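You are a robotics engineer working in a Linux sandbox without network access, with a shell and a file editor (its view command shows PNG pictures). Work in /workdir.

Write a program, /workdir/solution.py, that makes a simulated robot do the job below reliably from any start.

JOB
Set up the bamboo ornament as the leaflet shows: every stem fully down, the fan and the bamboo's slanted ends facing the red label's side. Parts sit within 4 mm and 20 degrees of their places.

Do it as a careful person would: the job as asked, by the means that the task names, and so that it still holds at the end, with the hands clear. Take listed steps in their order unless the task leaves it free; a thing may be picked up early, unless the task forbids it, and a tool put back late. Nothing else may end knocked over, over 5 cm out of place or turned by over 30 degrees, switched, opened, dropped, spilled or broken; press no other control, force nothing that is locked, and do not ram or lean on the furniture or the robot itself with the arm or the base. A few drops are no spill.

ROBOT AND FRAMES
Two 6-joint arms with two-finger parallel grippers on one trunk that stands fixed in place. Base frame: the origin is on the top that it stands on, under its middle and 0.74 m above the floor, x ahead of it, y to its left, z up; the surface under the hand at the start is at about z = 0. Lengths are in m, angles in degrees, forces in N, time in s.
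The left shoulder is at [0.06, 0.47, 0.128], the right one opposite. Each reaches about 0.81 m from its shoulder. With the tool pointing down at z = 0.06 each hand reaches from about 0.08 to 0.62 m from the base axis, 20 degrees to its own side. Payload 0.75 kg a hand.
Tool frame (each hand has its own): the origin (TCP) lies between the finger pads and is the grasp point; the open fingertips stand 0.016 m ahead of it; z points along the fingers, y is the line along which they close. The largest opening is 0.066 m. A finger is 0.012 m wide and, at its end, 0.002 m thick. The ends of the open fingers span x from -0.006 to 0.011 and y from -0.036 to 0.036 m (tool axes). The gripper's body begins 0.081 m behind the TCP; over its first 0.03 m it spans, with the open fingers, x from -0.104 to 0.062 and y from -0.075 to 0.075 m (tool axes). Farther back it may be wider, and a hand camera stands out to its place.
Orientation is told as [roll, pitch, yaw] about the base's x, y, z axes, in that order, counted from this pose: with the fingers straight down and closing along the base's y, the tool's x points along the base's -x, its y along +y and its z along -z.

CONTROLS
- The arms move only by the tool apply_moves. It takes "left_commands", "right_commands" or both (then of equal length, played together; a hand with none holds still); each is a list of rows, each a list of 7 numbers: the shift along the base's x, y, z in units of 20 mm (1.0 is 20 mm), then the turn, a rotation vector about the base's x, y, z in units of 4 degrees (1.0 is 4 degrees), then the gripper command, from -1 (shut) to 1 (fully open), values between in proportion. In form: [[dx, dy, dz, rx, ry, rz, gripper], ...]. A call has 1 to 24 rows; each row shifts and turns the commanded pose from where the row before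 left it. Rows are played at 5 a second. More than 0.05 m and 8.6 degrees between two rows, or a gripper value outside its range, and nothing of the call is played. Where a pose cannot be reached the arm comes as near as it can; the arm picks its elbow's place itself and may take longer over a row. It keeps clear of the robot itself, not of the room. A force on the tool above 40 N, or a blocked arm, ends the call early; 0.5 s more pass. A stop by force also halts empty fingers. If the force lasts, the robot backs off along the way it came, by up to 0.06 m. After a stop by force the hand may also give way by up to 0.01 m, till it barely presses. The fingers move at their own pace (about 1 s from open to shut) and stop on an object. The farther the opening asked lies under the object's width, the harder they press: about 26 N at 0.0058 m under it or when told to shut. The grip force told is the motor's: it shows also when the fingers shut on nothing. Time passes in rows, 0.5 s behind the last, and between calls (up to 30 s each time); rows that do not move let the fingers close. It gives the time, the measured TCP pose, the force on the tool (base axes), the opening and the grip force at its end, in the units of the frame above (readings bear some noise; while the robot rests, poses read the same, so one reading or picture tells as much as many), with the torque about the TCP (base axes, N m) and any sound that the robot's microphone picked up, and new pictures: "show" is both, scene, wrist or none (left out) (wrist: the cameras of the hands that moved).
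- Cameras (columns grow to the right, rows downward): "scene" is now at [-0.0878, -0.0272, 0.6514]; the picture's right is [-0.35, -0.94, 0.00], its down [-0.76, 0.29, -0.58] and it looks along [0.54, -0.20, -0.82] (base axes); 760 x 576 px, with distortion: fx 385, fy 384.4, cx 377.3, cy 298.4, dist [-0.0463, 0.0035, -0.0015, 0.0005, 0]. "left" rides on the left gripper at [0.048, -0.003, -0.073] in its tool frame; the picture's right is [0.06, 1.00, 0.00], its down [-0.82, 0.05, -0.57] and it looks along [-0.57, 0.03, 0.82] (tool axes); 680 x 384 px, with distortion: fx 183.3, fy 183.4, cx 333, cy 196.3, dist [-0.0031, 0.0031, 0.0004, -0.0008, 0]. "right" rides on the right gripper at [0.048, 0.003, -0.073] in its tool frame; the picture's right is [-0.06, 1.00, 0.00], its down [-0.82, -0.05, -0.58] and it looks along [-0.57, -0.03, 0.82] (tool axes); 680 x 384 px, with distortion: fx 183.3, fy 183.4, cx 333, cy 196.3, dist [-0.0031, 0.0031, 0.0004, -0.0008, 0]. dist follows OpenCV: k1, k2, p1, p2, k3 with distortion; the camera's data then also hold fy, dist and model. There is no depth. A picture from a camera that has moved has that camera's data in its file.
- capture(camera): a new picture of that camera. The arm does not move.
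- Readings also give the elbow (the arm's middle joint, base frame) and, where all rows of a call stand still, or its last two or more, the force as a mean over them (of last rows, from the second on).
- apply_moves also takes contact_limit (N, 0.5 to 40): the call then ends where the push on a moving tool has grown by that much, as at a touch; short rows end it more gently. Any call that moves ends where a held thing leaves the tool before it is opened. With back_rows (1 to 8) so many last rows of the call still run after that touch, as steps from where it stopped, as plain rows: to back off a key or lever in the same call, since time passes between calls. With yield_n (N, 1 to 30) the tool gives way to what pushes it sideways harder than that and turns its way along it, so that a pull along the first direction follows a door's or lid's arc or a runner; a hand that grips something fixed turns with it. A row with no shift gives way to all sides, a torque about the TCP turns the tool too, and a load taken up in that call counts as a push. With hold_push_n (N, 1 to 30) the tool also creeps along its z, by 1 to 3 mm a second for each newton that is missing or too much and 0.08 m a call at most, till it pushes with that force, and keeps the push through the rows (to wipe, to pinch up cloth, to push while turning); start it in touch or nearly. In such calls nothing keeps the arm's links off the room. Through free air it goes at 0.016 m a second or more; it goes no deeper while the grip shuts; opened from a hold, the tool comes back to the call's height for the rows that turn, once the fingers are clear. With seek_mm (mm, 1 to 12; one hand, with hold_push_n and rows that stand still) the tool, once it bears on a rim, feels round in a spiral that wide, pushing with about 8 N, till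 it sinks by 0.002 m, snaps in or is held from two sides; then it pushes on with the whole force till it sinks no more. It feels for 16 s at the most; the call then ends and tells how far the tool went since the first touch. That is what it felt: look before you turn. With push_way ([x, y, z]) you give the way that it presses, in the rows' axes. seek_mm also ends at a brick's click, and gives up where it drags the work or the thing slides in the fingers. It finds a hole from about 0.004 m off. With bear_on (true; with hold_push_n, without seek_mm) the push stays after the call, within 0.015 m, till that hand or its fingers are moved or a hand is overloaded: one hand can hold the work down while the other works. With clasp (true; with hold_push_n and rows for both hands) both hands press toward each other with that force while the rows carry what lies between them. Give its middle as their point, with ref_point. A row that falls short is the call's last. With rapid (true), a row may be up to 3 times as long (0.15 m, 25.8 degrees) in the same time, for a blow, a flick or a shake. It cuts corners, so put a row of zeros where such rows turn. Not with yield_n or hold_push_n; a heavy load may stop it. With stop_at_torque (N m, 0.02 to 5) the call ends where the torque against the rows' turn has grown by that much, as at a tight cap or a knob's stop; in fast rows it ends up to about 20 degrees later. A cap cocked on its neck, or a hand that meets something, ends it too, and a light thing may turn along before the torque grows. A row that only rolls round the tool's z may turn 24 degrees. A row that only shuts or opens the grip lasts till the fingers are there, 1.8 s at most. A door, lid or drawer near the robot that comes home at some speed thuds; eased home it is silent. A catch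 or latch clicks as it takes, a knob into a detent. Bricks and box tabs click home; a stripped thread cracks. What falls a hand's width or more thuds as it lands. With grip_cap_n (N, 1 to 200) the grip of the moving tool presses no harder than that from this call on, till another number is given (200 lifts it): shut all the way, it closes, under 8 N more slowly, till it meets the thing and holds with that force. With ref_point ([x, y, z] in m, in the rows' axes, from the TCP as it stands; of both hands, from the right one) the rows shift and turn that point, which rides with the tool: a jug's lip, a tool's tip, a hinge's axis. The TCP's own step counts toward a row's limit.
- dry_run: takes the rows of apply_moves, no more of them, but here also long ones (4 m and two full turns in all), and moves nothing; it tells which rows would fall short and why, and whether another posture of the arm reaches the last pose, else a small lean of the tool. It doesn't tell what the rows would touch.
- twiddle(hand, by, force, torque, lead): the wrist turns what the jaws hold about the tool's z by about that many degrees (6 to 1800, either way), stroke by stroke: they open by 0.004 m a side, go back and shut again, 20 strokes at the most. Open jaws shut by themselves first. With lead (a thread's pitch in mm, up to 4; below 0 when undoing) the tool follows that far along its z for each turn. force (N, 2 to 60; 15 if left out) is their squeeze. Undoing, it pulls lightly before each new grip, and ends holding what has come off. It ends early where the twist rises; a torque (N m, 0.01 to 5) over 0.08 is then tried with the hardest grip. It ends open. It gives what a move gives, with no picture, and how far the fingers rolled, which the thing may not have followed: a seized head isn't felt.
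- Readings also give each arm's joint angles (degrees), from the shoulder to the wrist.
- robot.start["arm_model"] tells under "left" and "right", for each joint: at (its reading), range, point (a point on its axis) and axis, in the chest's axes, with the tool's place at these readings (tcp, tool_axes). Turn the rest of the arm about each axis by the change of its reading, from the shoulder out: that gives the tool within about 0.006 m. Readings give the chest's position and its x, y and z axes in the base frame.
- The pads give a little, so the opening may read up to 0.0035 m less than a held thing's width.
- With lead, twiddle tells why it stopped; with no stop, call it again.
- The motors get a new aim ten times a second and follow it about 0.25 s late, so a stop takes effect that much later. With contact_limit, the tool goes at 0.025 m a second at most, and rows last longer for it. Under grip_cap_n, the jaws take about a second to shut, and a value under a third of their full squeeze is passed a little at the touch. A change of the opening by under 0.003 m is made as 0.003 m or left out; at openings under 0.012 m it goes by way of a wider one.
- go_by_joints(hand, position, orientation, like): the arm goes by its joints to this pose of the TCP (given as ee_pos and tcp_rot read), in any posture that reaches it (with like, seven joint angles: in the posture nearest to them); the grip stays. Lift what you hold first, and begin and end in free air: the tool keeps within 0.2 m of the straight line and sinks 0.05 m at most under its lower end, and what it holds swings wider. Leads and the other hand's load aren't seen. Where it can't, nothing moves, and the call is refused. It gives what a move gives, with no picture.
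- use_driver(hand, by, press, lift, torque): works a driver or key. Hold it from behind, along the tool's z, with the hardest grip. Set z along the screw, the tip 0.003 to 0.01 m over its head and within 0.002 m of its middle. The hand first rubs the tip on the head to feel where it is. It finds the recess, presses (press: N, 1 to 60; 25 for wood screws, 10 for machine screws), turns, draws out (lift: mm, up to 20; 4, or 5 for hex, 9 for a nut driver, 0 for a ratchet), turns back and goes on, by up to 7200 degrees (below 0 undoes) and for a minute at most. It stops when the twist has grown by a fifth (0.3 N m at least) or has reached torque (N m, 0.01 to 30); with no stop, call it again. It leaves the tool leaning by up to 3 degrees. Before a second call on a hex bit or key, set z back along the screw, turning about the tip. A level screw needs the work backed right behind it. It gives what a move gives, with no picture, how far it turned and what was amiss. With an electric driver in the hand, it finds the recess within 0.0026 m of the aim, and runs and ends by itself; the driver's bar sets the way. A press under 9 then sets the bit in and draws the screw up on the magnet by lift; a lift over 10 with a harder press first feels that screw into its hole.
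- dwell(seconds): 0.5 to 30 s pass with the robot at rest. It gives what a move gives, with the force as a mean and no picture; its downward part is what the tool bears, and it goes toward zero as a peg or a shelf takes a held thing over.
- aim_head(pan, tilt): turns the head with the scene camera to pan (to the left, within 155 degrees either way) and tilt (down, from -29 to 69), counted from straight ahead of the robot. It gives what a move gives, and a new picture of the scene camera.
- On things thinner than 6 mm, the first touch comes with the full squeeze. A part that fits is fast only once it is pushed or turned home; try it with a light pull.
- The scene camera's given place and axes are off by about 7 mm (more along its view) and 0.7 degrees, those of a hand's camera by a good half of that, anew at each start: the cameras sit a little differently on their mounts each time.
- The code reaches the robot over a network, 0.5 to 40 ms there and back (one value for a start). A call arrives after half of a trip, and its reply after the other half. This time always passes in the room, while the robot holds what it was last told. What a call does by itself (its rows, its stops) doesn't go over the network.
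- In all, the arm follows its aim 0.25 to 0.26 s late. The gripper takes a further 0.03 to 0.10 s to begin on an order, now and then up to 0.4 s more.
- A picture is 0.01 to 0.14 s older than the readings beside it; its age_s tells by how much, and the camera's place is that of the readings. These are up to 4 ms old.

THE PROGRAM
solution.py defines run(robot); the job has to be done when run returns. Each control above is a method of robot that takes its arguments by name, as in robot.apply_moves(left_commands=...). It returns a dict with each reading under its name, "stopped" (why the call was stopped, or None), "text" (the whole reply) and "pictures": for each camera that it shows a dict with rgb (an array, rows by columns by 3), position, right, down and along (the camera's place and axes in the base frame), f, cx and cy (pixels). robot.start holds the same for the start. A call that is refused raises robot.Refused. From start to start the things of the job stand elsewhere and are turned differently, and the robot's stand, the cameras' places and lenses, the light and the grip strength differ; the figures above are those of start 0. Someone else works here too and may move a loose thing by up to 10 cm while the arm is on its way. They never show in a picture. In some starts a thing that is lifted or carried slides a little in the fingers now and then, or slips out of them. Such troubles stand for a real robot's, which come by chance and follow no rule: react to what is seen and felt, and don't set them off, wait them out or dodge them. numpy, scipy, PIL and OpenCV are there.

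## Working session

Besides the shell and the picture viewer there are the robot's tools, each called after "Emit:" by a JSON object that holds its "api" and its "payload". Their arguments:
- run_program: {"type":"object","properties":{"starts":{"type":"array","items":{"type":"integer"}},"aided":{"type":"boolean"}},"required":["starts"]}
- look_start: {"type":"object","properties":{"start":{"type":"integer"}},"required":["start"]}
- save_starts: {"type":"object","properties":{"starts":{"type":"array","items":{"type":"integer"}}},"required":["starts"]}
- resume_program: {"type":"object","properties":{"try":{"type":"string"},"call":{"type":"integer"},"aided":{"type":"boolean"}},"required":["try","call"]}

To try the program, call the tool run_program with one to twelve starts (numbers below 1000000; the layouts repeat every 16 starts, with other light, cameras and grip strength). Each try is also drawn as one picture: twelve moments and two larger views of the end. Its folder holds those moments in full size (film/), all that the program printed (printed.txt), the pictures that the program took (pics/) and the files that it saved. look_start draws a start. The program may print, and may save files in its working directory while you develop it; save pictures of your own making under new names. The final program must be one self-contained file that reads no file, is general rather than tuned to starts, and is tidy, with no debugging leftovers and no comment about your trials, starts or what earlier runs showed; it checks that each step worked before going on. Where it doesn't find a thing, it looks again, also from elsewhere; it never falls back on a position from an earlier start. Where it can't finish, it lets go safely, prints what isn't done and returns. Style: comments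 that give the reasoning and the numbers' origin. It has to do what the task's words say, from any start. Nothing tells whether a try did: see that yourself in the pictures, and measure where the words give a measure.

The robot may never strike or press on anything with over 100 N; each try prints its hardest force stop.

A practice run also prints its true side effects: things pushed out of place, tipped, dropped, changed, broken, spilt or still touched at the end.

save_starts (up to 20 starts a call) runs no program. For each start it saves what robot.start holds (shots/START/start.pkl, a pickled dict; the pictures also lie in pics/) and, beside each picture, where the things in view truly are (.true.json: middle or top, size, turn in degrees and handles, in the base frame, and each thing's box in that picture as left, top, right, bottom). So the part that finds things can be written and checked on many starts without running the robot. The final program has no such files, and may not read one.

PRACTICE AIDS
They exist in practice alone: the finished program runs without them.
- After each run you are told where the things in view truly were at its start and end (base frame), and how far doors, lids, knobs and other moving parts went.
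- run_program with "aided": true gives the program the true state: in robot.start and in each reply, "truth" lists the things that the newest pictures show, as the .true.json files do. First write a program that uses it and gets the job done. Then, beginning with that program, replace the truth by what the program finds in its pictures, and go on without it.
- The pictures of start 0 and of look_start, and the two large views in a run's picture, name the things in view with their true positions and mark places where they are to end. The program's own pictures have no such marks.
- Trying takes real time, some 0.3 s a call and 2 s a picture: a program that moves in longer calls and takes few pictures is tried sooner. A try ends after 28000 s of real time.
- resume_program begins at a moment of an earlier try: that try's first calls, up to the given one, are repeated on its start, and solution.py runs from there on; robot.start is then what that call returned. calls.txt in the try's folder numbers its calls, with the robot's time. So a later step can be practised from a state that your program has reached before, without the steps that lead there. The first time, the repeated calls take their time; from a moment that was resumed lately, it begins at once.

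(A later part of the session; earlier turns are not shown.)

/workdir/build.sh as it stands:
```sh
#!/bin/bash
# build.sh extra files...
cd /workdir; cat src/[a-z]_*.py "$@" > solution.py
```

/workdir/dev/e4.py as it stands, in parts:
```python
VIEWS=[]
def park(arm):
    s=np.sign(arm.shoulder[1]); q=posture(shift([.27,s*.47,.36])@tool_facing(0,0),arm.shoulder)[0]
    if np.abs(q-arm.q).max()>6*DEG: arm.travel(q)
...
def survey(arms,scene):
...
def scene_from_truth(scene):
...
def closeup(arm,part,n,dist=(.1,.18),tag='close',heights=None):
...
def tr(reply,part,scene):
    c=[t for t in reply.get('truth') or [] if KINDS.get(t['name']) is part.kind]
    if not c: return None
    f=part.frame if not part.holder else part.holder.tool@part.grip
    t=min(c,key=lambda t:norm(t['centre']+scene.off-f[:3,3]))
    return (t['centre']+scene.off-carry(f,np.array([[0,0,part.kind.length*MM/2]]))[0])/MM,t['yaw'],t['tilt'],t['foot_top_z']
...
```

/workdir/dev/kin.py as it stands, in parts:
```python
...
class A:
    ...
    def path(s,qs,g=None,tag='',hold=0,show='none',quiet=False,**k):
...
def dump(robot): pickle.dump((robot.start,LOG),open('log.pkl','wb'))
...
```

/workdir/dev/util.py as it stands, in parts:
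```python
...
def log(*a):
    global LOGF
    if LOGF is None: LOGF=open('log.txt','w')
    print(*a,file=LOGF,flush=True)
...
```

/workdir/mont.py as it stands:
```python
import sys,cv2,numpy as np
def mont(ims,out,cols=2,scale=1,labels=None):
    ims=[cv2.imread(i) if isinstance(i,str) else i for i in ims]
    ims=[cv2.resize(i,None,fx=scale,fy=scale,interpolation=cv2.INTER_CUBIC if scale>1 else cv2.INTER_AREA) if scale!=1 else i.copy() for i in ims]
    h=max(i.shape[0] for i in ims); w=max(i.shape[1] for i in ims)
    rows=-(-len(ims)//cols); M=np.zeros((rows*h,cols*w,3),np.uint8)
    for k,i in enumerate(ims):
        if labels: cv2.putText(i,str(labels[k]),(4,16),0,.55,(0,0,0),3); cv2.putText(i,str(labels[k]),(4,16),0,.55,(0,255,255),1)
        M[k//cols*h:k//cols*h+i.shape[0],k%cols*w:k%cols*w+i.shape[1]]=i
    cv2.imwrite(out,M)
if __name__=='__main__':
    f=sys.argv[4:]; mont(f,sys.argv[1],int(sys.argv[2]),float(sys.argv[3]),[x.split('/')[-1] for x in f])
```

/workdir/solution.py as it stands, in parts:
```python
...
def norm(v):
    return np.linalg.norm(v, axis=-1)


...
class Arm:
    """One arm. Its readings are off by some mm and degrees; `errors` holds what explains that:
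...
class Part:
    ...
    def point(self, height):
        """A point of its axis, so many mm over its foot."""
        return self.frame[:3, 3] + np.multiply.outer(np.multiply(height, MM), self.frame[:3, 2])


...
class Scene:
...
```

```bash
cd /workdir; cat src/f_scene.py src/h_plan.py; cat dev/util.py dev/e4.py
```

```text
# ---------------------------------------------------------------- what stands on the table

class Part:
    def __init__(self, kind, frame):
        self.kind, self.frame = kind, frame
        self.holder = None  # the Arm that has it; then `grip` is its frame in the tool's
        self.grip = None
        self.hole = None    # the number of the base's hole that it stands in

    def balls_in(self, frame):
        balls = self.kind.balls()
        return np.c_[carry(frame, balls[:, :3]), balls[:, 3]]

    def point(self, height):
        """A point of its axis, so many mm over its foot."""
        return self.frame[:3, 3] + np.multiply.outer(np.multiply(height, MM), self.frame[:3, 2])


ORIGIN = np.eye(4)
TABLE = Solid(ORIGIN, (-1000, 1500), (-1500, 1500), (-200, 0))
# The robot's own mast and arm bases, and the neighbouring work place with its leads, boxes and
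# chart, which is simply kept out of. It starts 0.15 m to the robot's left at the nearest.
FIXED = [cylinder(ORIGIN, 58, (0, 60)), cylinder(shift([-0.01, 0, 0]), 45, (0, 300)),
         Solid(ORIGIN, (-160, 20), (-70, 70), (300, 750))]
for _shoulder in SHOULDERS.values():
    FIXED += [cylinder(shift(_shoulder * [1, 1, 0]), 112, (0, 22)),
              cylinder(shift(_shoulder * [1, 1, 0]), 72, (0, 160))]
NEIGHBOUR = [Solid(ORIGIN, (150, 410), (185, 900), (0, 16)),
             Solid(ORIGIN, (390, 800), (150, 900), (0, 105)),
             Solid(ORIGIN, (500, 800), (270, 900), (0, 330))]
# Till the table has been looked over, all of it counts as covered with things as high as the
# tall bamboo, and its far side as high as the leaflet.
UNSEEN = [Solid(ORIGIN, (-50, 800), (-750, 200), (0, 135)),
          Solid(ORIGIN, (120, 800), (-300, 200), (0, 195)),
          Solid(ORIGIN, (470, 800), (-550, 150), (0, 270))]


class Scene:
    def __init__(self):
        self.rng = np.random.default_rng(0)
        self.base = None     # its pose
        self.parts = []
        self.stands = []     # solids
        self.leaflet = None  # its pose
        self.unseen = True

    def base_solid(self):
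        return Solid(self.base, (-BASE_HALF, BASE_HALF), (-BASE_HALF, BASE_HALF), (0, RIM_TOP))

    def solids(self, without=None, table=True):
        found = FIXED + NEIGHBOUR + self.stands + [TABLE] * table + UNSEEN * self.unseen
        if self.base is not None:
            found.append(self.base_solid())
        if self.leaflet is not None:
            found += leaflet_solids(self.leaflet)
        for part in self.parts:
            if part is not without and not part.holder:
                found += part.kind.solids(part.frame)
        return found

    def seat(self, hole):
        """The frame of a part that stands fully down in a hole."""
        return self.base @ shift([*HOLES[hole], HOLE_FLOOR * MM])


# The leaflet's frame lies in the middle of its lower edge, its face toward -y.
LEAFLET_HALF, LEAFLET_SLOPE, LEAFLET_LEAN = 210, 300, 28 * DEG


def leaflet_solids(frame):
    return [Solid(frame @ turn(X, -LEAFLET_LEAN), (-LEAFLET_HALF, LEAFLET_HALF), (0, 40),
                  (0, LEAFLET_SLOPE)),
            Solid(frame, (-LEAFLET_HALF, LEAFLET_HALF), (60, 195), (0, 110))]


# ---------------------------------------------------------------- where to look from

def outlooks(arm, targets, distances, rng):
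    """Postures, clear of everything, from which the arm's camera has one of the targets in the
    open upper part of its picture. Gives them with the camera's poses."""
    count = len(targets)
    roll = rng.uniform(-np.pi, np.pi, count) * (rng.random(count) < 0.5)
    tools = (tool_facing(rng.uniform(-np.pi, np.pi, count), rng.uniform(0, 85 * DEG, count))
             @ turn(Z, roll))
    cameras = tools @ arm.camera
    pixels = rng.uniform([0.2, 0.16], [0.8, 0.33], (count, 2)) * arm.lens.size
    rays = unit((cameras[:, :3, :3] @ arm.lens.rays(pixels)[..., None])[..., 0])
    tools[:, :3, 3] = targets - rays * rng.uniform(*distances, (count, 1)) - cameras[:, :3, 3]
    q, room = posture(tools, arm.shoulder)
    good = np.flatnonzero(room > 2 * DEG)[:400]
    good = good[arm.clearance(q[good]) > 16 * MM]
    return q[good], tools[good] @ arm.camera


def in_picture(arm, cameras, points):
    area = arm.lens.open_area(arm.camera, arm.width)
    return lookup(area, arm.lens.pixels(carry(inverse(cameras), points))) > 0


def unhidden(eyes, points, solids, balls=None):
    """Whether nothing lies between each eye (..., 3) and each point (n, 3)."""
    toward = eyes[..., None, :] - points
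    length = norm(toward)[..., None]
    steps = np.minimum(np.r_[4, 8, 13:60:7, 62:250:12] * MM, length - 25 * MM)
    probes = points[:, None] + steps[..., None] * (toward / length)[..., None, :]
    return gaps(probes, 0.0, solids, balls).min(-1) > 0


# ---------------------------------------------------------------- how to hold a part

AZIMUTHS = np.arange(0, 360, 10) * DEG


class Grasps:
    """The ways to hold a kind of part. Each has a height on its axis, a tilt (0: from the top,
    180: from the foot) and a depth (how far the TCP goes past the axis), and comes in all
    AZIMUTHS round the axis. `tools` are the tool's poses in the part's frame."""

    def __init__(self, kind):
        if kind.stem == kind.head:
            heights = np.r_[kind.neck + 3:15:-14]
        else:
            heights = np.r_[np.linspace(kind.neck + 12, kind.length - 14,
                                        1 + (kind.length - kind.neck - 20) // 12), 12:kind.neck - 8:11]
        ways = grid(heights, np.r_[0:91:10, 110:181:35], [-8, 0])
        self.height, self.tilt, self.depth = ways.T
        on_head = self.height > kind.neck
        self.width = 2 * MM * np.where(on_head, kind.depth or kind.head, kind.stem)
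        self.tools = (along(Z, self.height[:, None] * MM)
                      @ tool_facing(AZIMUTHS, self.tilt[:, None] * DEG)
                      @ along(Z, self.depth[:, None] * MM))
        self.opening = min(WIDEST, 2 * (kind.depth or kind.head) * MM + 16 * MM)
        own = kind.solids(ORIGIN)
        self.usable = np.zeros(self.tools.shape[:2], bool)
        for n, tools in enumerate(self.tools):
            tools = tools if kind.depth else tools[:1]
            shut, apart = gripper_balls(self.width[n] + 3 * MM), gripper_balls(self.opening)
            coming = tools[:, None] @ along(Z, np.array([0, -15, -30, -45]) * MM)
            self.usable[n] = (
                (gaps(carry(tools, shut[:, :3]), shut[:, 3], own).min(-1) > 0)
                & (gaps(carry(coming, apart[:, :3]), apart[:, 3], own).min((1, 2)) > 4 * MM))


GRASPS = {}
BACK_OFF = 45 * MM   # the fingers come and go along their own axis from this far
HOVER = (BASE_TOP - HOLE_FLOOR + 12) * MM   # over its seat, a part waits 12 mm above the hole
LET_GO = 10 * MM     # it may be let go this far above its seat: it slides down the rest


def grasps_of(kind):
    if kind not in GRASPS:
        GRASPS[kind] = Grasps(kind)
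    return GRASPS[kind]


def ease(arm, stages, solids, shun_other=False):
    """Rates short straight moves that belong together. A stage is (tool poses, opening).
    Gives a cost for each move, infinite where it cannot be made."""
    q, room = posture(np.array([tools for tools, _ in stages]), arm.shoulder)
    swing = np.abs(q - q[0]).max((0, 2))
    room = room.min(0)
    gap = np.where((room > 0) & (swing < 55 * DEG), AMPLE, -1.0)
    for postures, (_, opening) in zip(q, stages):
        opening = np.broadcast_to(opening, gap.shape)
        for width in np.unique(opening):
            alive = np.flatnonzero((gap > 0) & (opening == width))
            for some in np.array_split(alive, len(alive) // 600 + 1):
                gap[some] = np.minimum(gap[some], arm.clearance(
                    postures[some], gripper_balls(width), solids, shun_other))
    cost = (6 * np.exp(-gap / (5 * MM)) + 1.5 * np.exp(-room.clip(0) / (7 * DEG))
            + (swing / (35 * DEG)) ** 2)
    return np.where(gap > 1 * MM, cost, np.inf)


def backed_off(tools, share=1.0):
    return tools @ along(Z, -share * BACK_OFF)


def placing_ease(arm, hole, tools, width, opening, part):
    """For grasps (tool poses in the frame of the part in its seat)."""
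    seat = arm.scene.seat(hole)
    deep = seat @ along(Z, LET_GO) @ tools
    return ease(arm, [(deep, opening), (seat @ along(Z, HOVER) @ tools, width),
                      (backed_off(deep, 0.5), opening), (backed_off(deep), opening)],
                arm.scene.solids(part))


def way_out(part):
    """The shift that frees a part: up its axis out of a hole, else straight up."""
    upright = part.frame[2, 2] > 0.9
    if part.hole is not None:
        return HOVER * Z
    return (part.frame[:3, 2] if upright and part.frame[2, 3] > 3 * MM else Z) * 42 * MM


def picking_ease(arm, part, tools, width, opening):
    tools = part.frame @ tools
    # The fingertips may come close to the table: it lies a little lower for this.
    solids = arm.scene.solids(part, table=False) + [Solid(ORIGIN, (-1000, 1500), (-1500, 1500), (-200, -4))]
    cost = ease(arm, [(tools, opening), (backed_off(tools, 0.5), opening), (backed_off(tools), opening),
                      (shift(way_out(part)) @ tools, width)], solids)
    lowest = carry(tools, gripper_balls(WIDEST)[:4, :3])[..., 2].min(-1)
    return np.where(lowest > 2.5 * MM, cost, np.inf)


def rate(grasps, function, wanted=True):
    """Applies a rating to the usable grasps; gives a table (way, azimuth)."""
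    costs = np.full(grasps.usable.shape, np.inf)
    chosen = np.nonzero(grasps.usable & wanted)
    if len(chosen[0]):
        costs[chosen] = function(grasps.tools[chosen], grasps.width[chosen[0]])
    return costs



# ======== development helpers
import pickle, time, os
np.set_printoptions(precision=1,suppress=True,linewidth=200)
LOGF=None
def log(*a):
    global LOGF
    if LOGF is None: LOGF=open('log.txt','w')
    print(*a,file=LOGF,flush=True)
KINDS={'short bamboo':SHORT,'middle bamboo':MIDDLE,'tall bamboo':TALL,'pine sprig':PINE,'berry sprig':BERRY,'plum blossom sprig':PLUM,'gold fan':FAN,'purple kale rosette':KALE}
def truth_frame(t,off=np.zeros(3)):
    k=KINDS[t['name']]; R=turn(Z,t.get('yaw',0)*DEG)@turn(X,t.get('tilt',0)*DEG*(t.get('tilt',0)>30))
    return shift(np.array(t['centre'])+off)@R@along(Z,-k.length*MM/2)
def dv(T0,T1): return difference(T0,T1)/([MM]*3+[DEG]*3)
VIEWS=[]
def park(arm):
    s=np.sign(arm.shoulder[1]); q=posture(shift([.27,s*.47,.36])@tool_facing(0,0),arm.shoulder)[0]
    if np.abs(q-arm.q).max()>6*DEG: arm.travel(q)
def snap(arm,reply,tag):
    v=View(arm,reply); VIEWS.append(dict(tag=tag,side=arm.side,reading=v.reading,opening=v.opening,rgb=v.rgb,truth=reply.get('truth'),t=reply['time'])); return v
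def survey(arms,scene):
    cells=grid(np.arange(.05,.62,.04),np.arange(-.6,.2,.04),[.02]); count=np.zeros(len(cells)); S=[]; V=[]; rng=scene.rng
    for arm,n in zip(arms,(10,7)):
        park(arm.other); been=[]
        for k in range(n):
            tg=cells[rng.integers(len(cells),size=3000)]
            if scene.base is not None: tg[::2]=scene.base[:3,3]+BASE_TOP*MM*Z
            q,cams=outlooks(arm,tg,(.2,.45),rng)
            eye=cams[:,None,:3,3]; d=norm(eye-cells)
            seen=in_picture(arm,cams,cells)*np.minimum(1,(.33/d)**2)*((eye-cells)[...,2]/d>.5)
            gain=(seen/(1+count)**2).sum(1)
            if scene.base is not None:
                m=carry(scene.base,HOLE_MOUTHS); w=cams[:,:3,3]-m.mean(0)
                gain*=.1+(in_picture(arm,cams,m).mean(1)>.85)*(unit(w)[:,2]>.6)*np.minimum(1,(.27/norm(w))**2)
            if been: gain*=np.minimum(cdist(q,np.array(been)).min(1),1.6)
            gain/=1+.3*norm((q-arm.q)*arm.LEVERS)
            b=gain.argmax(); v=snap(arm,arm.travel(q[b],True),'survey'); been.append(q[b]); count+=seen[b]; V.append(v)
            h=find_holes(v); log(arm.side,k,len(q),q[b]/DEG,h and len(h[0]),(arm.q-q[b])/DEG)
            if h:
                S.append((v,*h)); scene.base,m=calibrate(arms,S)
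    for v in V: v.place()
    S=[(v,*h) for v in V for h in [find_holes(v)] if h]; scene.base,m=calibrate(arms,S); log('cal',m.round(2).tolist(),scene.base[:2,3]/MM,heading(scene.base)/DEG)
    for a in arms: log(a.side,a.errors[:6]/DEG,a.errors[6:12]/MM,a.errors[12:]/DEG)
    return V
def truths():
    th={}
    for v in VIEWS:
        for t in v['truth'] or []:
            n=t['name']
            if n=='pine sprig':
                k=[k for k in th if k.startswith('pine') and norm(np.subtract(th[k]['centre'],t['centre']))<.02]
                n=k[0] if k else f'pine{len(th)}'
            th[n]=t
    return th
def scene_from_truth(scene):
    th=truths(); off=scene.base[:3,3]-np.array(th['ornament base']['centre'])*[1,1,0]; scene.off=off
    scene.parts=[Part(KINDS[t['name']],truth_frame(t,off)) for t in th.values() if t['name'] in KINDS]
    for n,t in th.items():
        if 'stand' in n:
            a,b=np.array(t['size'][:2])*500; scene.stands.append(Solid(shift(np.array(t['centre'])*[1,1,0]+off)@turn(Z,t['yaw']*DEG),(-a,a),(-b,b),(0,28)))
        if 'leaflet' in n: scene.leaflet=shift(np.array(t['centre'])*[1,1,0]+off)@turn(Z,t['yaw']*DEG)@along(Y,-.0965)
    if 'bamboo stand' not in th:
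        p={p.kind:p for p in scene.parts}; x=unit(p[MIDDLE].point(0)-p[TALL].point(0))
        scene.stands.append(Solid(shift(p[SHORT].point(0)*[1,1,0])@turn(Z,np.arctan2(x[1],x[0])),(-83,83),(-100,28),(0,28)))
    scene.unseen=False; log('truth',list(th),off/MM)
def closeup(arm,part,n,dist=(.1,.18),tag='close',heights=None):
    scene=arm.scene; dirs=[]
    pts=part.point(np.linspace(25 if heights is None else heights[0],part.kind.length if heights is None else heights[1],5))
    for k in range(n):
        q,cams=outlooks(arm,np.tile(pts.mean(0),(4000,1)),dist,scene.rng)
        if not len(q): return
        w=unit(cams[:,:3,3]-pts.mean(0))
        vis=(in_picture(arm,cams,pts)&unhidden(cams[:,:3,3],pts,scene.solids(part),arm.other.balls() if not part.holder else arm_balls(arm.other.q,arm.other.shoulder,gripper_balls(arm.other.width)))).mean(1)
        gain=vis**2*(.3+norm(np.cross(w,part.frame[:3,2])))
        for d in dirs: gain*=np.minimum(norm(w-d),.8)
        b=gain.argmax(); dirs.append(w[b])
        try: snap(arm,arm.travel(q[b],True),f'{tag} {part.kind.name}')
        except Trouble as e: log('closeup',e)
def tr(reply,part,scene):
    c=[t for t in reply.get('truth') or [] if KINDS.get(t['name']) is part.kind]
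    if not c: return None
    f=part.frame if not part.holder else part.holder.tool@part.grip
    t=min(c,key=lambda t:norm(t['centre']+scene.off-f[:3,3]))
    return (t['centre']+scene.off-carry(f,np.array([[0,0,part.kind.length*MM/2]]))[0])/MM,t['yaw'],t['tilt'],t['foot_top_z']
def plan(arms,part,hole,maxtilt=91,mintilt=0):
    g=grasps_of(part.kind); best=None
    for arm in arms:
        pl=rate(g,lambda T,w:placing_ease(arm,hole,T,w,g.opening,part),((g.tilt<maxtilt)&(g.tilt>=mintilt)&(g.height>40))[:,None])
        pk=rate(g,lambda T,w:picking_ease(arm,part,T,w,g.opening),np.isfinite(pl).any(1)[:,None])
        c=pk+np.minimum(pl if part.kind.faced else np.inf,pl.min(1)[:,None]+3*part.kind.faced)+(g.tilt/60+(g.depth<0)*.5+(g.height<part.kind.neck)*(part.kind.stem!=part.kind.head))[:,None]
        w,a=np.unravel_index(c.argmin(),c.shape); a2=a if part.kind.faced and pl[w,a]<pl[w].min()+3 else pl[w].argmin()
        log(' plan',arm.side,part.kind.name,np.isfinite(pl).sum(),np.isfinite(pk).sum(),'cost',c[w,a].round(2),pk[w,a].round(2),pl[w,a2].round(2),'h',g.height[w],'tilt',g.tilt[w],'deep',g.depth[w],a*10,a2*10)
        if np.isfinite(c[w,a]) and (best is None or c[w,a]<best[0]): best=c[w,a],arm,w,a,a2
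    return best
def setup(robot):
    scene=Scene(); arms=[Arm(robot,s,scene) for s in('right','left')]; arms[0].other,arms[1].other=arms[1],arms[0]
    return scene,arms
def do(robot,scene,arms,part,hole,offset=(0,0,0)):
    b=plan(arms,part,hole)
    if not b: return
    _,arm,w,a,a2=b; g=grasps_of(part.kind); park(arm.other); T=part.frame@g.tools[w,a]
    arm.opening=g.opening
    r=arm.travel(posture(backed_off(T),arm.shoulder)[0],True); snap(arm,r,'pre '+part.kind.name); log(' pre',dv(arm.tool,backed_off(T)),tr(r,part,scene))
    arm.glide(backed_off(T,.35)); log('  ',dv(arm.tool,backed_off(T,.35))); arm.glide(T); log('  ',dv(arm.tool,T)); arm.settle(T,1.5*MM); log('  ',dv(arm.tool,T))
    r=arm.set_opening(0.); r=arm.play(arm.still(2),True); snap(arm,r,'grip '+part.kind.name); log(' grip',arm.width,r[arm.side+'_grasp_force'],arm.force,dv(arm.tool,T),tr(r,part,scene))
    out=way_out(part); part.grip=inverse(arm.tool)@part.frame; part.grip[1,3]=0; part.holder=arm; arm.load=part
    r=arm.glide(shift(out)@arm.tool,picture=True); snap(arm,r,'lift '+part.kind.name); log(' lift',r['stopped'],arm.width,arm.force,tr(r,part,scene))
    seat=shift(offset)@scene.seat(hole)@turn(Z,AZIMUTHS[a2]-AZIMUTHS[a]); at=lambda up:seat@along(Z,up)@inverse(part.grip)
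    r=arm.travel(posture(at(HOVER+.005),arm.shoulder)[0],True); snap(arm,r,'hover '+part.kind.name); log(' hover',dv(arm.tool,at(HOVER+.005)),tr(r,part,scene))
    part.frame=arm.tool@part.grip; closeup(arm.other,part,1,(.13,.3),'watch',(0,45)); park(arm.other)
    foot=part.grip[:3,3]
    for up in (12,8,5,3):
        r=arm.glide(at(.04+up*MM)); log('  foot',up,(carry(arm.tool,foot[None])[0]-seat[:3,3])/MM-[0,0,40],arm.force)
    r=arm.play(arm.still(1),True); snap(arm,r,'over '+part.kind.name); log(' over',tr(r,part,scene))
    r=arm.play(arm.still(4),True,hold_push_n=4,seek_mm=6,push_way=[0,0,-1]); snap(arm,r,'seek '+part.kind.name)
    log(' seek',r['time'],r['stopped'],(carry(arm.tool,foot[None])[0]-seat[:3,3])/MM-[0,0,40],arm.force,tr(r,part,scene)); log('    ',[l for l in r['text'].split('\n') if not l.startswith(('left','right','chest','head','time'))][:3],[k for k in r if not k.startswith(('left','right'))])
    arm.opening=g.opening; r=arm.play(arm.still(1)); part.holder=arm.load=None; part.frame=scene.seat(hole); part.hole=hole
    r=arm.glide(backed_off(arm.tool),picture=True); snap(arm,r,'after '+part.kind.name)
    log(' after',r['time'],tr(r,part,scene),r.get('heard'),[(t['centre'],t['yaw']) for t in r['truth'] if t['name']=='ornament base'])
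def run(robot):
    scene,arms=setup(robot)
    try:
        survey(arms,scene); scene_from_truth(scene); park(arms[1])
        for hole,kind in enumerate(ORDER):
            part=[p for p in scene.parts if p.kind is kind and p.hole is None][0]; log('=====',kind.name,time.process_time())
            try: do(robot,scene,arms,part,hole)
            except Trouble as e:
                log('TROUBLE',e)
                if part.holder: break
    finally:
        pickle.dump(dict(views=VIEWS,errors={a.side:a.errors for a in arms},start=robot.start,base=scene.base),open('views.pkl','wb'))
```

```bash
cd /workdir; cat lib.py dv.py fake.py t7.py tl.py; ls runs/007_start0; cat runs/007_start0/log.txt | tail -120
```

```text
import pickle,sys,time,types,glob
exec(''.join(open(f).read() for f in sorted(glob.glob('/workdir/src/[a-z]_*.py'))+['/workdir/dev/util.py']))
from mont import mont
def load(r):
    D=pickle.load(open(f'/workdir/runs/{r}/views.pkl','rb')); rob=types.SimpleNamespace(start=D['start']); scene=Scene()
    arms={s:Arm(rob,s,scene) for s in('right','left')}; arms['right'].other,arms['left'].other=arms['left'],arms['right']
    for s in arms: arms[s].errors=D['errors'][s]
    V=[]
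    for d in D['views']:
        v=View.__new__(View); v.arm=arms[d['side']]; v.lens=v.arm.lens; v.__dict__.update({k:d[k] for k in d if k!='side'}); v.place(); V.append(v)
    scene.base=D['base']; return scene,arms,V
def rect(v,frame,x,y,res=.25):
    xs=np.arange(x[0],x[1],res); ys=np.arange(y[1],y[0],-res); P=np.stack([*np.meshgrid(xs,ys),np.zeros((len(ys),len(xs)))],-1)*MM
    uv=v.pixels(carry(frame,P.reshape(-1,3))).reshape(len(ys),len(xs),2).astype(np.float32)
    return cv2.remap(v.rgb[...,::-1].copy(),uv[...,0],uv[...,1],cv2.INTER_CUBIC)
def ticks(im,x,y,res=.25,step=10):
    im=im.copy()
    for t in range(int(np.ceil(x[0]/step))*step,int(x[1]),step):
        c=int((t-x[0])/res); cv2.line(im,(c,im.shape[0]-8),(c,im.shape[0]),(255,255,0),1); cv2.putText(im,str(t),(c-8,im.shape[0]-10),0,.3,(255,255,0),1)
    for t in range(int(np.ceil(y[0]/step))*step,int(y[1]),step):
        r=int((y[1]-t)/res); cv2.line(im,(0,r),(8,r),(255,255,0),1); cv2.putText(im,str(t),(10,r+3),0,.3,(255,255,0),1)
    return im

def recal(sc,arms,V):
    S=[(v,*h) for v in V if v.tag=='survey' for h in [find_holes(v)] if h]; sc.base,m=calibrate([arms['right'],arms['left']],S)
    for v in V: v.place()
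    b=[t for v in V for t in v.truth or [] if t['name']=='ornament base']
    if b: sc.off=sc.base[:3,3]-np.array(b[0]['centre'])*[1,1,0]
import pickle,sys,cv2
from mont import mont
def load(r): return pickle.load(open(f'runs/{r}/views.pkl','rb'))
if __name__=='__main__':
    D=load(sys.argv[1]); keys=sys.argv[4:]
    V=[(i,v) for i,v in enumerate(D['views']) if any(v['tag'].startswith(k) or k==str(i) for k in keys)]
    mont([v['rgb'][...,::-1] for i,v in V],'v/m.png',int(sys.argv[2]),float(sys.argv[3]),[f"{i} {v['side']} {v['tag']}" for i,v in V])
# kinematic stand-in for the robot, to catch plain bugs before a real try
import pickle,numpy as np,copy
from scipy.spatial.transform import Rotation as Rot
from tl import truth,start
class Fake:
    class Refused(Exception): pass
    def __init__(s,i,S):
        s.S=S; s.start=start(i); s.th=truth(i); s.start['truth']=s.th; s.t=0; s.d=dict(s.start); s.n=0
        s.T={a:S.pose(Rot.from_euler('xyz',s.d[a+'_tcp_rot'],degrees=True).as_matrix()@np.diag([-1,1,-1]),s.d[a+'_ee_pos']) for a in('left','right')}
    def apply_moves(s,left_commands=None,right_commands=None,**k):
        S=s.S; s.n+=1
        for a,rows in(('left',left_commands),('right',right_commands)):
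            if not rows: continue
            assert len(rows)<=24
            for r in rows:
                r=np.array(r); assert np.linalg.norm(r[:3])<2.5 and np.linalg.norm(r[3:6])<2.15,r
                T=s.T[a]; s.T[a]=S.pose(Rot.from_rotvec(r[3:6]*4,degrees=True).as_matrix()@T[:3,:3],T[:3,3]+r[:3]*.02); s.t+=.2
            T=s.T[a]; q=np.degrees(S.posture(T,S.SHOULDERS[a])[0])*([-1,1,1,-1,1,-1] if a=='left' else 1)
            s.d[a+'_ee_pos']=T[:3,3].tolist(); s.d[a+'_tcp_rot']=Rot.from_matrix(T[:3,:3]@np.diag([-1,1,-1])).as_euler('xyz',degrees=True).tolist(); s.d[a+'_joint angles']=np.insert(q,2,0).tolist(); s.d[a+'_gripper_width']=.033*(r[6]+1)
        s.t+=.5; s.d['time']=round(s.t,1); return dict(s.d)
from lib import *
sc,arms,V=load('007_start15'); recal(sc,arms,V); sc.unseen=False
for yaw in (-88,0,90,180):
  sc.base=level_pose(.3,-.17,yaw*DEG); sc.parts=[]
  for h,k in enumerate(ORDER):
    g=grasps_of(k); p=Part(k,sc.seat(h)); c=rate(g,lambda T,w:placing_ease(arms['right'],h,T,w,g.opening,p)); sc.parts.append(p)
    if k in(FAN,KALE):
        print(yaw,k.name,[(int(g.height[w]),int(g.tilt[w]),int(g.depth[w]),int(c[w].argmin()*10),round(float(c[w].min()),1)) for w in np.argsort(c.min(1))[:6]])
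        if k is FAN: print('   usable',[(int(g.height[w]),int(g.tilt[w]),int(g.usable[w].sum())) for w in range(len(g.tilt)) if g.depth[w]==0 and g.usable[w].any() and g.height[w]>30 and yaw==0])
import json,pickle,glob
def truth(i):
    th=[]
    for c in ['scene','right','left']:
        for t in json.load(open(f'shots/{i}/pics/000_{c}.true.json'))['things']:
            if not any(t['name']==u['name'] and t['centre']==u['centre'] for u in th): th.append(t)
    return th
def start(i): return pickle.load(open(f'shots/{i}/start.pkl','rb'))
calls.txt
film
film.png
log.txt
pics
printed.txt
solution.py
views.pkl
  foot 3 [-0.1  0.5  2.4] [ 0.2 -1.3  3.6]
 over (array([ 2.6, -5.2,  0.2]), -109.0, 2, [0.068, 0.194])
 seek 169.6 None [-0.7  3.9 -4.7] [ 1.1 -7.3  8.9] (array([ 3.1, -5.5,  4.2]), -103.0, 1, [0.065, 0.191])
     ['the right tool went since the first touch: [-0.0025, 0.0026, -0.0034]'] ['stopped', 'text', 'time', 'the right tool went since the first touch', 'chest position', 'chest axes', 'head pan, tilt', 'truth', 'pictures']
 after 172.2 (array([ 51.4, -22.6,  -7.5]), -106.0, 86, [0.06, 0.102]) None [([0.3, -0.157, 0.034], -109.0)]
===== middle bamboo 10.142139377
 plan right middle bamboo 667 794 cost 1.4 0.32 0.75 h 95.0 tilt 20.0 deep 0.0 20 20
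 plan left middle bamboo 208 233 cost 1.99 0.39 0.6 h 125.0 tilt 60.0 deep 0.0 10 10
 pre [ 6.2  1.   4.   0.5 -0.3 -0.5] (array([ 0., -1.,  0.]), 1.0, 0, [0.006, 0.161])
   [ 0.7 -1.3 -4.  -0.3  0.3 -0.6]
   [-0.9  0.6  1.   0.1 -0.1  0. ]
   [-0.5  1.8  2.1  0.5 -0.4  0.2]
 grip 0.0262 26.0 [ 3.   4.5 -0.8] [ 1.5 -0.1  1.6  0.2 -0.2  0.1] (array([ 0., -4.,  0.]), 3.0, 2, [0.006, 0.162])
 lift None 0.0262 [ 0.4  0.8 -5.3] (array([ 0.7, -4.9,  0.9]), 3.0, 2, [0.037, 0.194])
 hover [ -1.6  -5.2 -23.6   2.8   1.7  -0.9] (array([ 6.3,  4.8, -0.1]), -107.0, 5, [0.105, 0.263])
  foot 12 [-0.6 -1.   4.9] [ 7.4 11.7  1.3]
  foot 8 [-0.2 -0.8  8.5] [ 6.4 10.5  1.1]
  foot 5 [0.2 0.3 5.6] [ 6.7 10.2  0.9]
  foot 3 [ 0.1 -0.5  4.3] [6.6 8.2 1.1]
 over (array([6.5, 4. , 0.2]), -108.0, 2, [0.07, 0.226])
 seek 226.6 None [ 0.  -3.2 -6.6] [ 4.  -1.9 13. ] (array([6.7, 3.5, 4.1]), -104.0, 6, [0.063, 0.22])
     ['the right tool went since the first touch: [-0.003, -0.0029, -0.0049]'] ['stopped', 'text', 'time', 'the right tool went since the first touch', 'chest position', 'chest axes', 'head pan, tilt', 'truth', 'pictures']
 after 229.2 (array([-140.6, -110.7,  -89.5]), -10.0, 90, [-0.004, 0.031]) thud [([0.3, -0.157, 0.034], -109.0)]
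===== tall bamboo 12.250451788
 plan right tall bamboo 972 514 cost 1.33 0.41 0.26 h 155.0 tilt 40.0 deep 0.0 80 80
 plan left tall bamboo 82 437 cost 2.07 0.1 0.97 h 155.0 tilt 60.0 deep 0.0 60 60
 pre [-0.5 -1.1  0.9  1.5 -1.4 -0.2] (array([ 1., -2.,  0.]), -34.0, 0, [0.006, 0.191])
   [ 4.3 -1.3 -0.2  0.   0.2 -1.1]
   [ 0.6  2.6  6.   1.  -0.1  0.1]
   [ 0.  -0.3  3.9  0.2 -0.1 -0.3]
 grip 0.026 26.0 [-2.8 -8.   0. ] [ 1.4  1.8  5.1  0.9 -0.5 -0.1] (array([ 3., -5.,  0.]), -34.0, 2, [0.006, 0.192])
 lift None 0.026 [ -3.7 -12.1  -4.3] (array([ 2.4, -4.3,  0.5]), -35.0, 2, [0.051, 0.237])
 hover [ 3.5 -5.8 -6.4  2.1  1.  -1.2] (array([3.2, 1.8, 1. ]), -109.0, 2, [0.09, 0.276])
  foot 12 [ 1.7  1.  11.5] [4.2 9.2 1.2]
  foot 8 [-0.4  0.   7.6] [ 3.8 10.3  1.8]
  foot 5 [-0.5 -0.   6.5] [2.4 5.7 0.7]
  foot 3 [-0.1  2.1  5.8] [0.8 3.9 1.9]
 over (array([3.8, 1.7, 0.8]), -110.0, 3, [0.072, 0.258])
 seek 283.0 None [11.8  3.3 -5.7] [-2.  -1.4  8. ] (array([-0.7,  1. ,  5.3]), -105.0, 4, [0.064, 0.251])
     ['the right tool went since the first touch: [0.0065, 0.0013, -0.0042]'] ['stopped', 'text', 'time', 'the right tool went since the first touch', 'chest position', 'chest axes', 'head pan, tilt', 'truth', 'pictures']
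 after 285.7 (array([ 82.8, -65.4, -94.5]), 149.0, 95, [-0.003, 0.051]) thud [([0.3, -0.157, 0.034], -109.0)]
===== pine sprig 13.767392164
 plan right pine sprig 86 7 cost 6.24 0.8 4.11 h 73.0 tilt 50.0 deep -8.0 270 270
 plan left pine sprig 249 0 cost inf inf inf h 73.0 tilt 0.0 deep -8.0 0 0
 pre [ 1.3 -3.2 -7.7  0.5  0.5  1.2] (array([ 75., -39.,   0.]), -32.0, 90, [-0.004, 0.033])
   [-1.1  2.9 -1.  -0.2 -0.1  0.3]
   [ 0.4 -0.3 -1.  -0.3  0.1 -0.1]
   [ 0.4 -0.3 -1.  -0.3  0.1 -0.1]
 grip 0.0 20.1 [ 1.5 -0.7  1.9] [ 1.4 -1.7  0.5 -0.2  0.1 -0.2] (array([ 75., -39.,   0.]), -32.0, 90, [-0.004, 0.033])
 lift None 0.0 [-0.6 -0.5 -5.7] (array([ 81. , -38.3, -33.2]), -32.0, 90, [-0.004, 0.033])
 hover [-7.2  0.6 -4.3  0.9 -1.1 -1.3] (array([-265.4,  -36.4, -136.4]), 60.0, 90, [-0.006, 0.036])
  foot 12 [ 1.2 -0.8  2.6] [13.6  9.2  0.1]
  foot 8 [ 0.1 -0.2  8.1] [12.6  7.6  0.1]
  foot 5 [0.  0.5 5.5] [15.4  8.6  0.8]
  foot 3 [0.1 1.1 5.2] [11.6  7.7  0.3]
 over (array([-258.2,  -38.2, -120.2]), 60.0, 90, [-0.006, 0.036])
 seek 347.4 None [  0.4   1.6 -63.6] [-11.1  -1.5   3. ] (array([-258.5,  -36.9,  -51.4]), 60.0, 90, [-0.006, 0.036])
     ['the right tool went since the first touch: [0.002, -0.0001, 0.0002]'] ['stopped', 'text', 'time', 'the right tool went since the first touch', 'chest position', 'chest axes', 'head pan, tilt', 'truth', 'pictures']
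 after 354.4 (array([-258.5,  -37.3,  -75. ]), 60.0, 90, [-0.006, 0.036]) None [([0.305, -0.16, 0.034], -112.0)]
===== pine sprig 15.641720175
 plan right pine sprig 980 61 cost 2.27 0.84 0.1 h 73.0 tilt 50.0 deep -8.0 270 210
 plan left pine sprig 0 0 cost inf inf inf h 73.0 tilt 0.0 deep -8.0 0 0
TROUBLE no free way for the right arm
===== berry sprig 20.528878379
 plan right berry sprig 684 1390 cost 0.35 0.09 0.09 h 103.0 tilt 10.0 deep 0.0 20 160
 plan left berry sprig 0 0 cost inf inf inf h 73.0 tilt 0.0 deep -8.0 0 0
 pre [-2.7 -0.6 -3.8  0.4 -1.9 -0.5] (array([0., 0., 0.]), -91.0, 0, [0.006, 0.123])
   [ 0.2  0.2 -2.  -0.1  0.5  0.3]
   [ 2.  -2.  -2.7 -0.4  0.6 -0.2]
   [-0.3 -0.1  0.6  0.1  0.1  0.3]
 grip 0.0254 26.0 [-0.1 -0.4  0.4] [-0.  -1.2  0.1 -0.  -0.   0.1] (array([3., 2., 0.]), -91.0, 3, [0.005, 0.124])
 lift None 0.0254 [-0.3 -0.1 -4.6] (array([2.7, 1.9, 0.1]), -91.0, 3, [0.045, 0.164])
 hover [-0.7 -0.1 -0.2  0.9 -2.6 -0.4] (array([ 4.2, -7.2,  0.3]), 33.0, 3, [0.082, 0.201])
  foot 12 [ 2.1  1.3 11.4] [5.6 6.  2.1]
  foot 8 [-0.1 -0.9  7.3] [5.2 4.4 0.7]
  foot 5 [ 0.4 -0.7  5.7] [6.4 4.6 2.3]
  foot 3 [-0.7 -0.2  3.7] [4.7 4.8 2. ]
 over (array([ 4.7, -6.5, -0.1]), 32.0, 3, [0.069, 0.187])
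 seek 416.8 None [ 6.6  6.9 -3.5] [-4.1  1.9  5.7] (array([ 0.6, -8.7,  3.1]), 37.0, 5, [0.064, 0.183])
     ['the right tool went since the first touch: [0.0064, 0.0025, -0.0027]'] ['stopped', 'text', 'time', 'the right tool went since the first touch', 'chest position', 'chest axes', 'head pan, tilt', 'truth', 'pictures']
 after 419.4 (array([126.9, 182.2, -71.5]), -157.0, 90, [-0.006, 0.032]) thud [([0.305, -0.16, 0.034], -112.0)]
===== plum blossom sprig 22.64371111
 plan right plum blossom sprig 237 1376 cost 0.82 0.1 0.56 h 111.0 tilt 10.0 deep 0.0 230 40
 plan left plum blossom sprig 350 0 cost inf inf inf h 73.0 tilt 0.0 deep -8.0 0 0
 pre [ -3.2  -0.5 -10.2  -0.8  -2.    0.2] (array([1., 0., 0.]), -92.0, 0, [0.006, 0.131])
   [ 1.   0.3 -1.7 -0.5 -0.3 -0.1]
   [-0.3  0.6 -1.5 -0.2  0.7 -0.5]
   [ 0.4  0.2  0.4 -0.1 -0.   0. ]
 grip 0.0231 25.8 [1.1 1.5 0.4] [ 0.4 -0.1 -0.7 -0.2  0.3  0.1] (array([1., 1., 0.]), -92.0, 1, [0.006, 0.132])
 lift None 0.0231 [-0.1 -0.4 -5.4] (array([ 0.5,  0.4, -0.4]), -92.0, 1, [0.045, 0.17])
 hover [-2.6 -0.4 -1.3  0.1 -1.8 -0.3] (array([ 9.4, -7.2, -0.8]), 61.0, 1, [0.083, 0.209])
  foot 12 [ 1.6 -0.9  3.6] [ 7.6 11.4  2.4]
  foot 8 [ 1.2 -1.2  8.7] [ 6.9 11.6  2.7]
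  foot 5 [0.1 0.2 5.5] [ 7.9 10.8  2.6]
  foot 3 [-0.4  0.8  5.5] [4.  5.3 1.8]
 over (array([ 9.1, -7.4, -1. ]), 61.0, 1, [0.07, 0.196])
 seek 475.5 None [-11.4   9.5  -4.3] [ 3.1  4.4 11.2] (array([ 10.9, -10.5,   3.9]), 68.0, 5, [0.064, 0.191])
     ['the right tool went since the first touch: [-0.014, 0.0059, -0.004]'] ['stopped', 'text', 'time', 'the right tool went since the first touch', 'chest position', 'chest axes', 'head pan, tilt', 'truth', 'pictures']
 after 478.5 (array([-202.5,  168.1,  -75.5]), -131.0, 90, [-0.002, 0.027]) thud [([0.305, -0.16, 0.034], -112.0)]
===== gold fan 26.807275693
 plan right gold fan 0 0 cost inf inf inf h 68.0 tilt 0.0 deep -8.0 0 0
 plan left gold fan 0 0 cost inf inf inf h 68.0 tilt 0.0 deep -8.0 0 0
===== kale rosette 27.270000417
 plan right kale rosette 108 124 cost 0.98 0.41 0.24 h 63.0 tilt 20.0 deep 0.0 240 100
 plan left kale rosette 28 256 cost 2.01 0.09 0.75 h 63.0 tilt 40.0 deep -8.0 150 80
 pre [ 0.1  1.4  0.6  1.9 -1.2 -0.2] (array([0., 0., 0.]), -163.0, 0, [0.0, 0.076])
   [-0.2 -2.  -3.4 -0.5  0.1 -0.4]
   [ 0.4  2.2  3.4  0.4 -0.1 -0.1]
   [ 0.6 -0.8  0.4 -0.1 -0.1  0.2]
 grip 0.0376 26.1 [-2.  -6.9 -0.8] [ 0.6 -1.1  0.1 -0.1 -0.1  0.1] (array([4., 0., 0.]), -163.0, 6, [-0.002, 0.079])
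 lift None 0.0376 [ 0.4  0.4 -4.7] (array([ 4.4, -0.2,  0.5]), -163.0, 6, [0.026, 0.107])
 hover [  1.9  -7.2 -17.5   2.    2.5  -0.9] (array([8. , 0.1, 0.5]), 112.0, 5, [0.099, 0.179])
  foot 12 [-0.2  0.2 11.5] [ 4.3  9.8 -0.6]
  foot 8 [-0.4  0.8 10. ] [2.9 7.4 1. ]
  foot 5 [0.  0.1 6.5] [1.3 4.3 0.6]
  foot 3 [ 1.  -0.5  6.7] [ 0.4 -0.8  2.7]
 over (array([8.2, 0.3, 0.6]), 111.0, 6, [0.07, 0.151])
 seek 531.5 None [-0.9  3.5 -4. ] [ -2.5 -10.    6.9] (array([ 7.6, -2. ,  3. ]), 110.0, 2, [0.064, 0.142])
     ['the right tool went since the first touch: [-0.0033, 0.0045, -0.0022]'] ['stopped', 'text', 'time', 'the right tool went since the first touch', 'chest position', 'chest axes', 'head pan, tilt', 'truth', 'pictures']
 after 534.5 (array([ 7.1,  3.4, 39. ]), 110.0, 0, [0.065, 0.141]) None [([0.305, -0.16, 0.034], -112.0)]
```

View /workdir/start0/pics/000_scene.png

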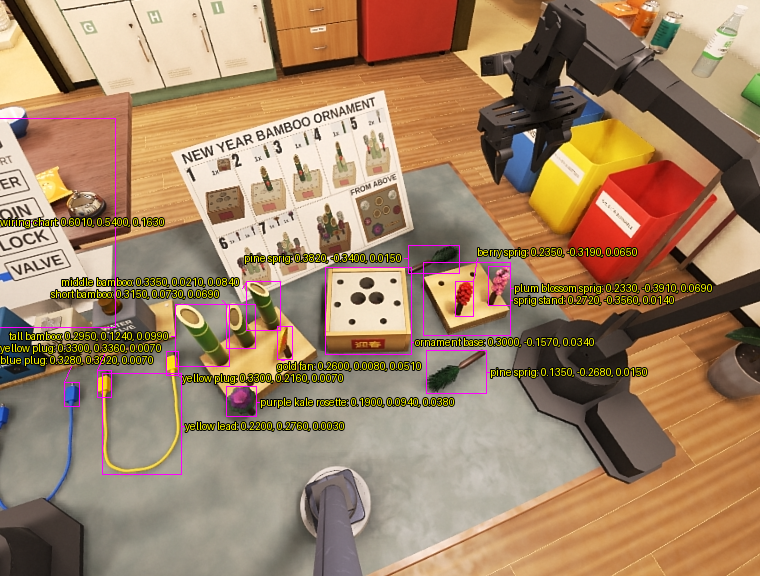

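```bash
cd /workdir; python dv.py 007_start15 4 0.72 over watch
```

```text
(no output)
```

View /workdir/v/m.png

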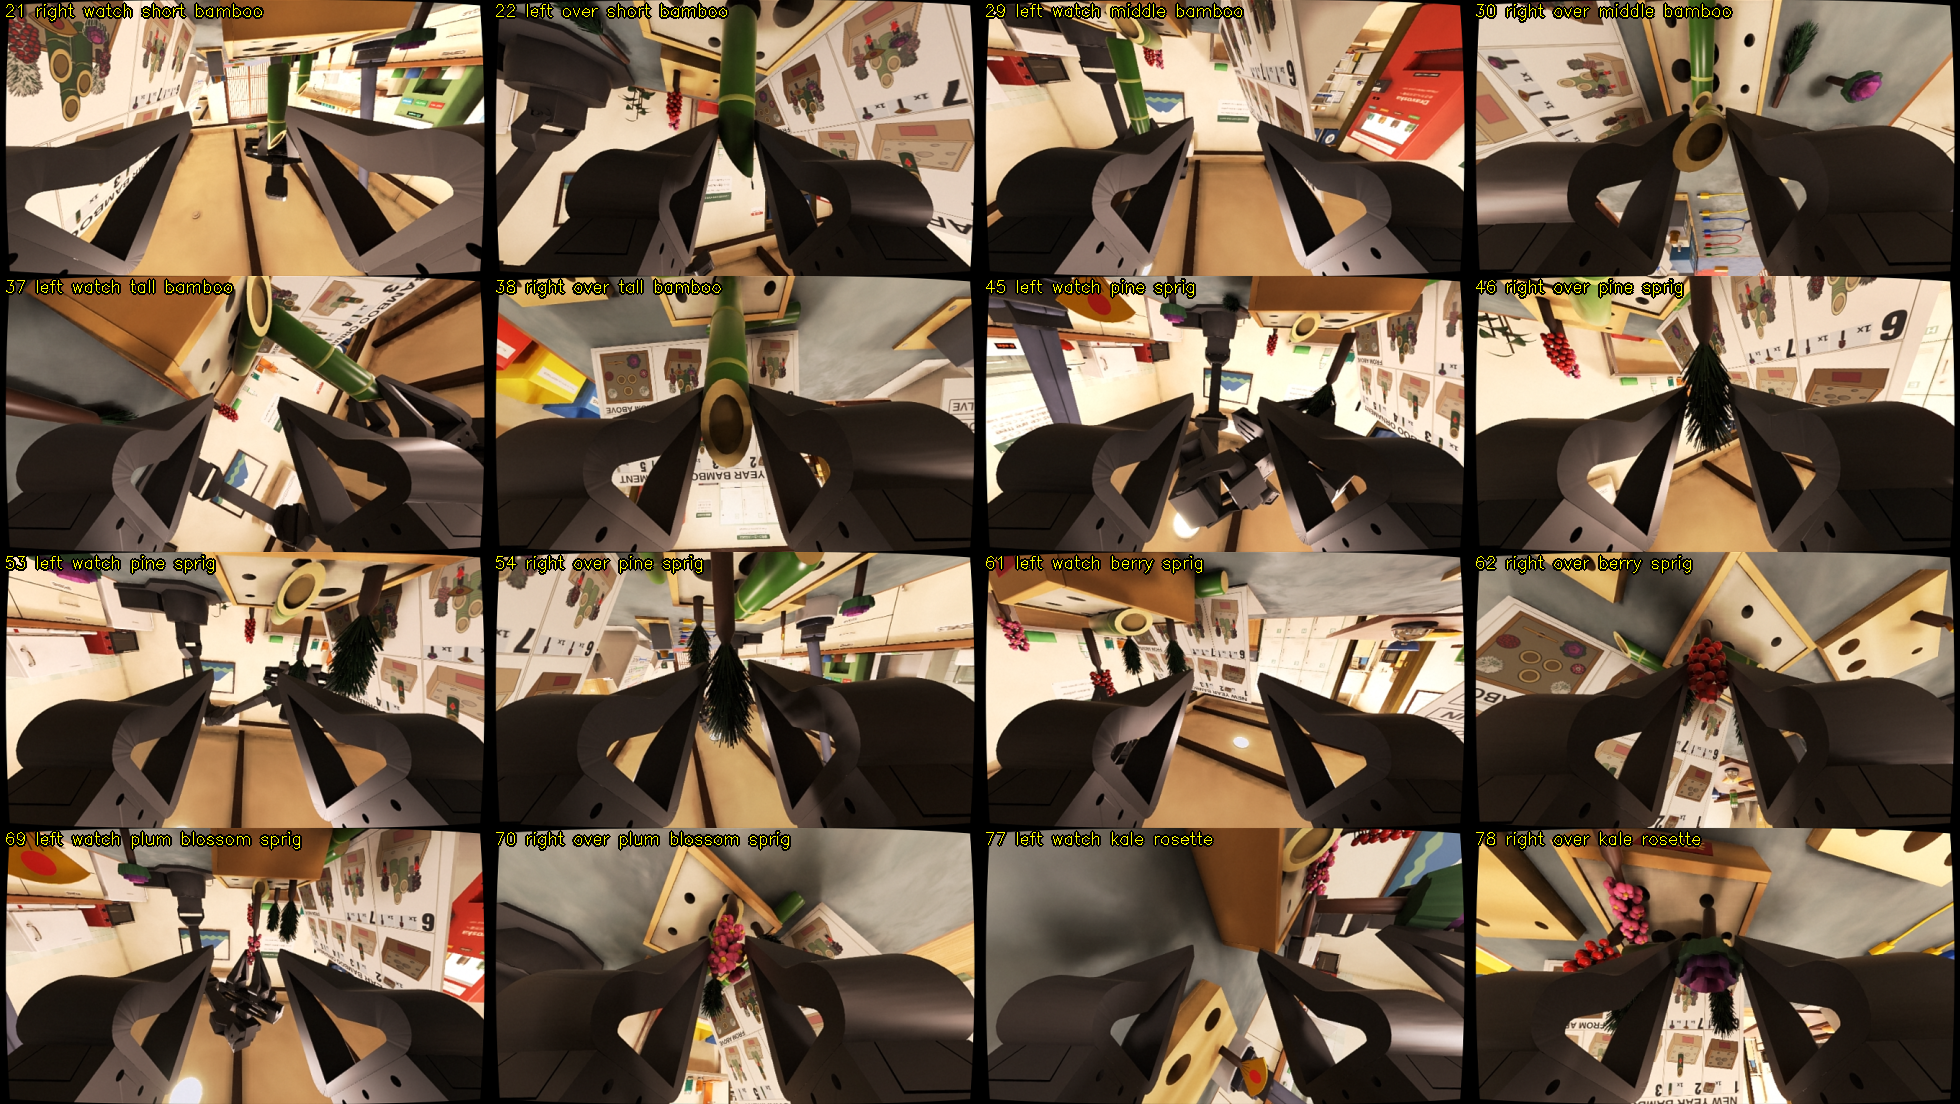

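```bash
cd /workdir; df -h . | tail -1; python - <<'E'
s=open('dev/e4.py').read()
head=s[:s.index('def tr(reply')]
head=head.replace("gain=vis**2*(.3+norm(np.cross(w,part.frame[:3,2])))","gain=vis**2*(.3+norm(np.cross(w,part.frame[:3,2])))*np.clip((w[:,2]-.3)/.25,0.01,1)")
open('dev/e5.py','w').write(head+'''
def setup(robot):
    scene=Scene(); arms=[Arm(robot,s,scene) for s in('right','left')]; arms[0].other,arms[1].other=arms[1],arms[0]
    return scene,arms
def run(robot):
    scene,arms=setup(robot)
    try:
        survey(arms,scene); scene_from_truth(scene)
        for arm in arms[::-1]:
            park(arm.other)
            for part in scene.parts:
                if (part.point(0)[1]>-.05)==(arm.side=='left'): closeup(arm,part,2,(.11,.2))
        log('cpu',time.process_time())
    finally:
        pickle.dump(dict(views=VIEWS,errors={a.side:a.errors for a in arms},start=robot.start,base=scene.base),open('views.pkl','wb'))
''')
E
./build.sh dev/util.py dev/e5.py; python - <<'E'
import sys; sys.path.insert(0,'/workdir')
import solution as S
print('ok')
E
```

```text
/dev/vda        252G  2.2G   79G   3% /
ok
```

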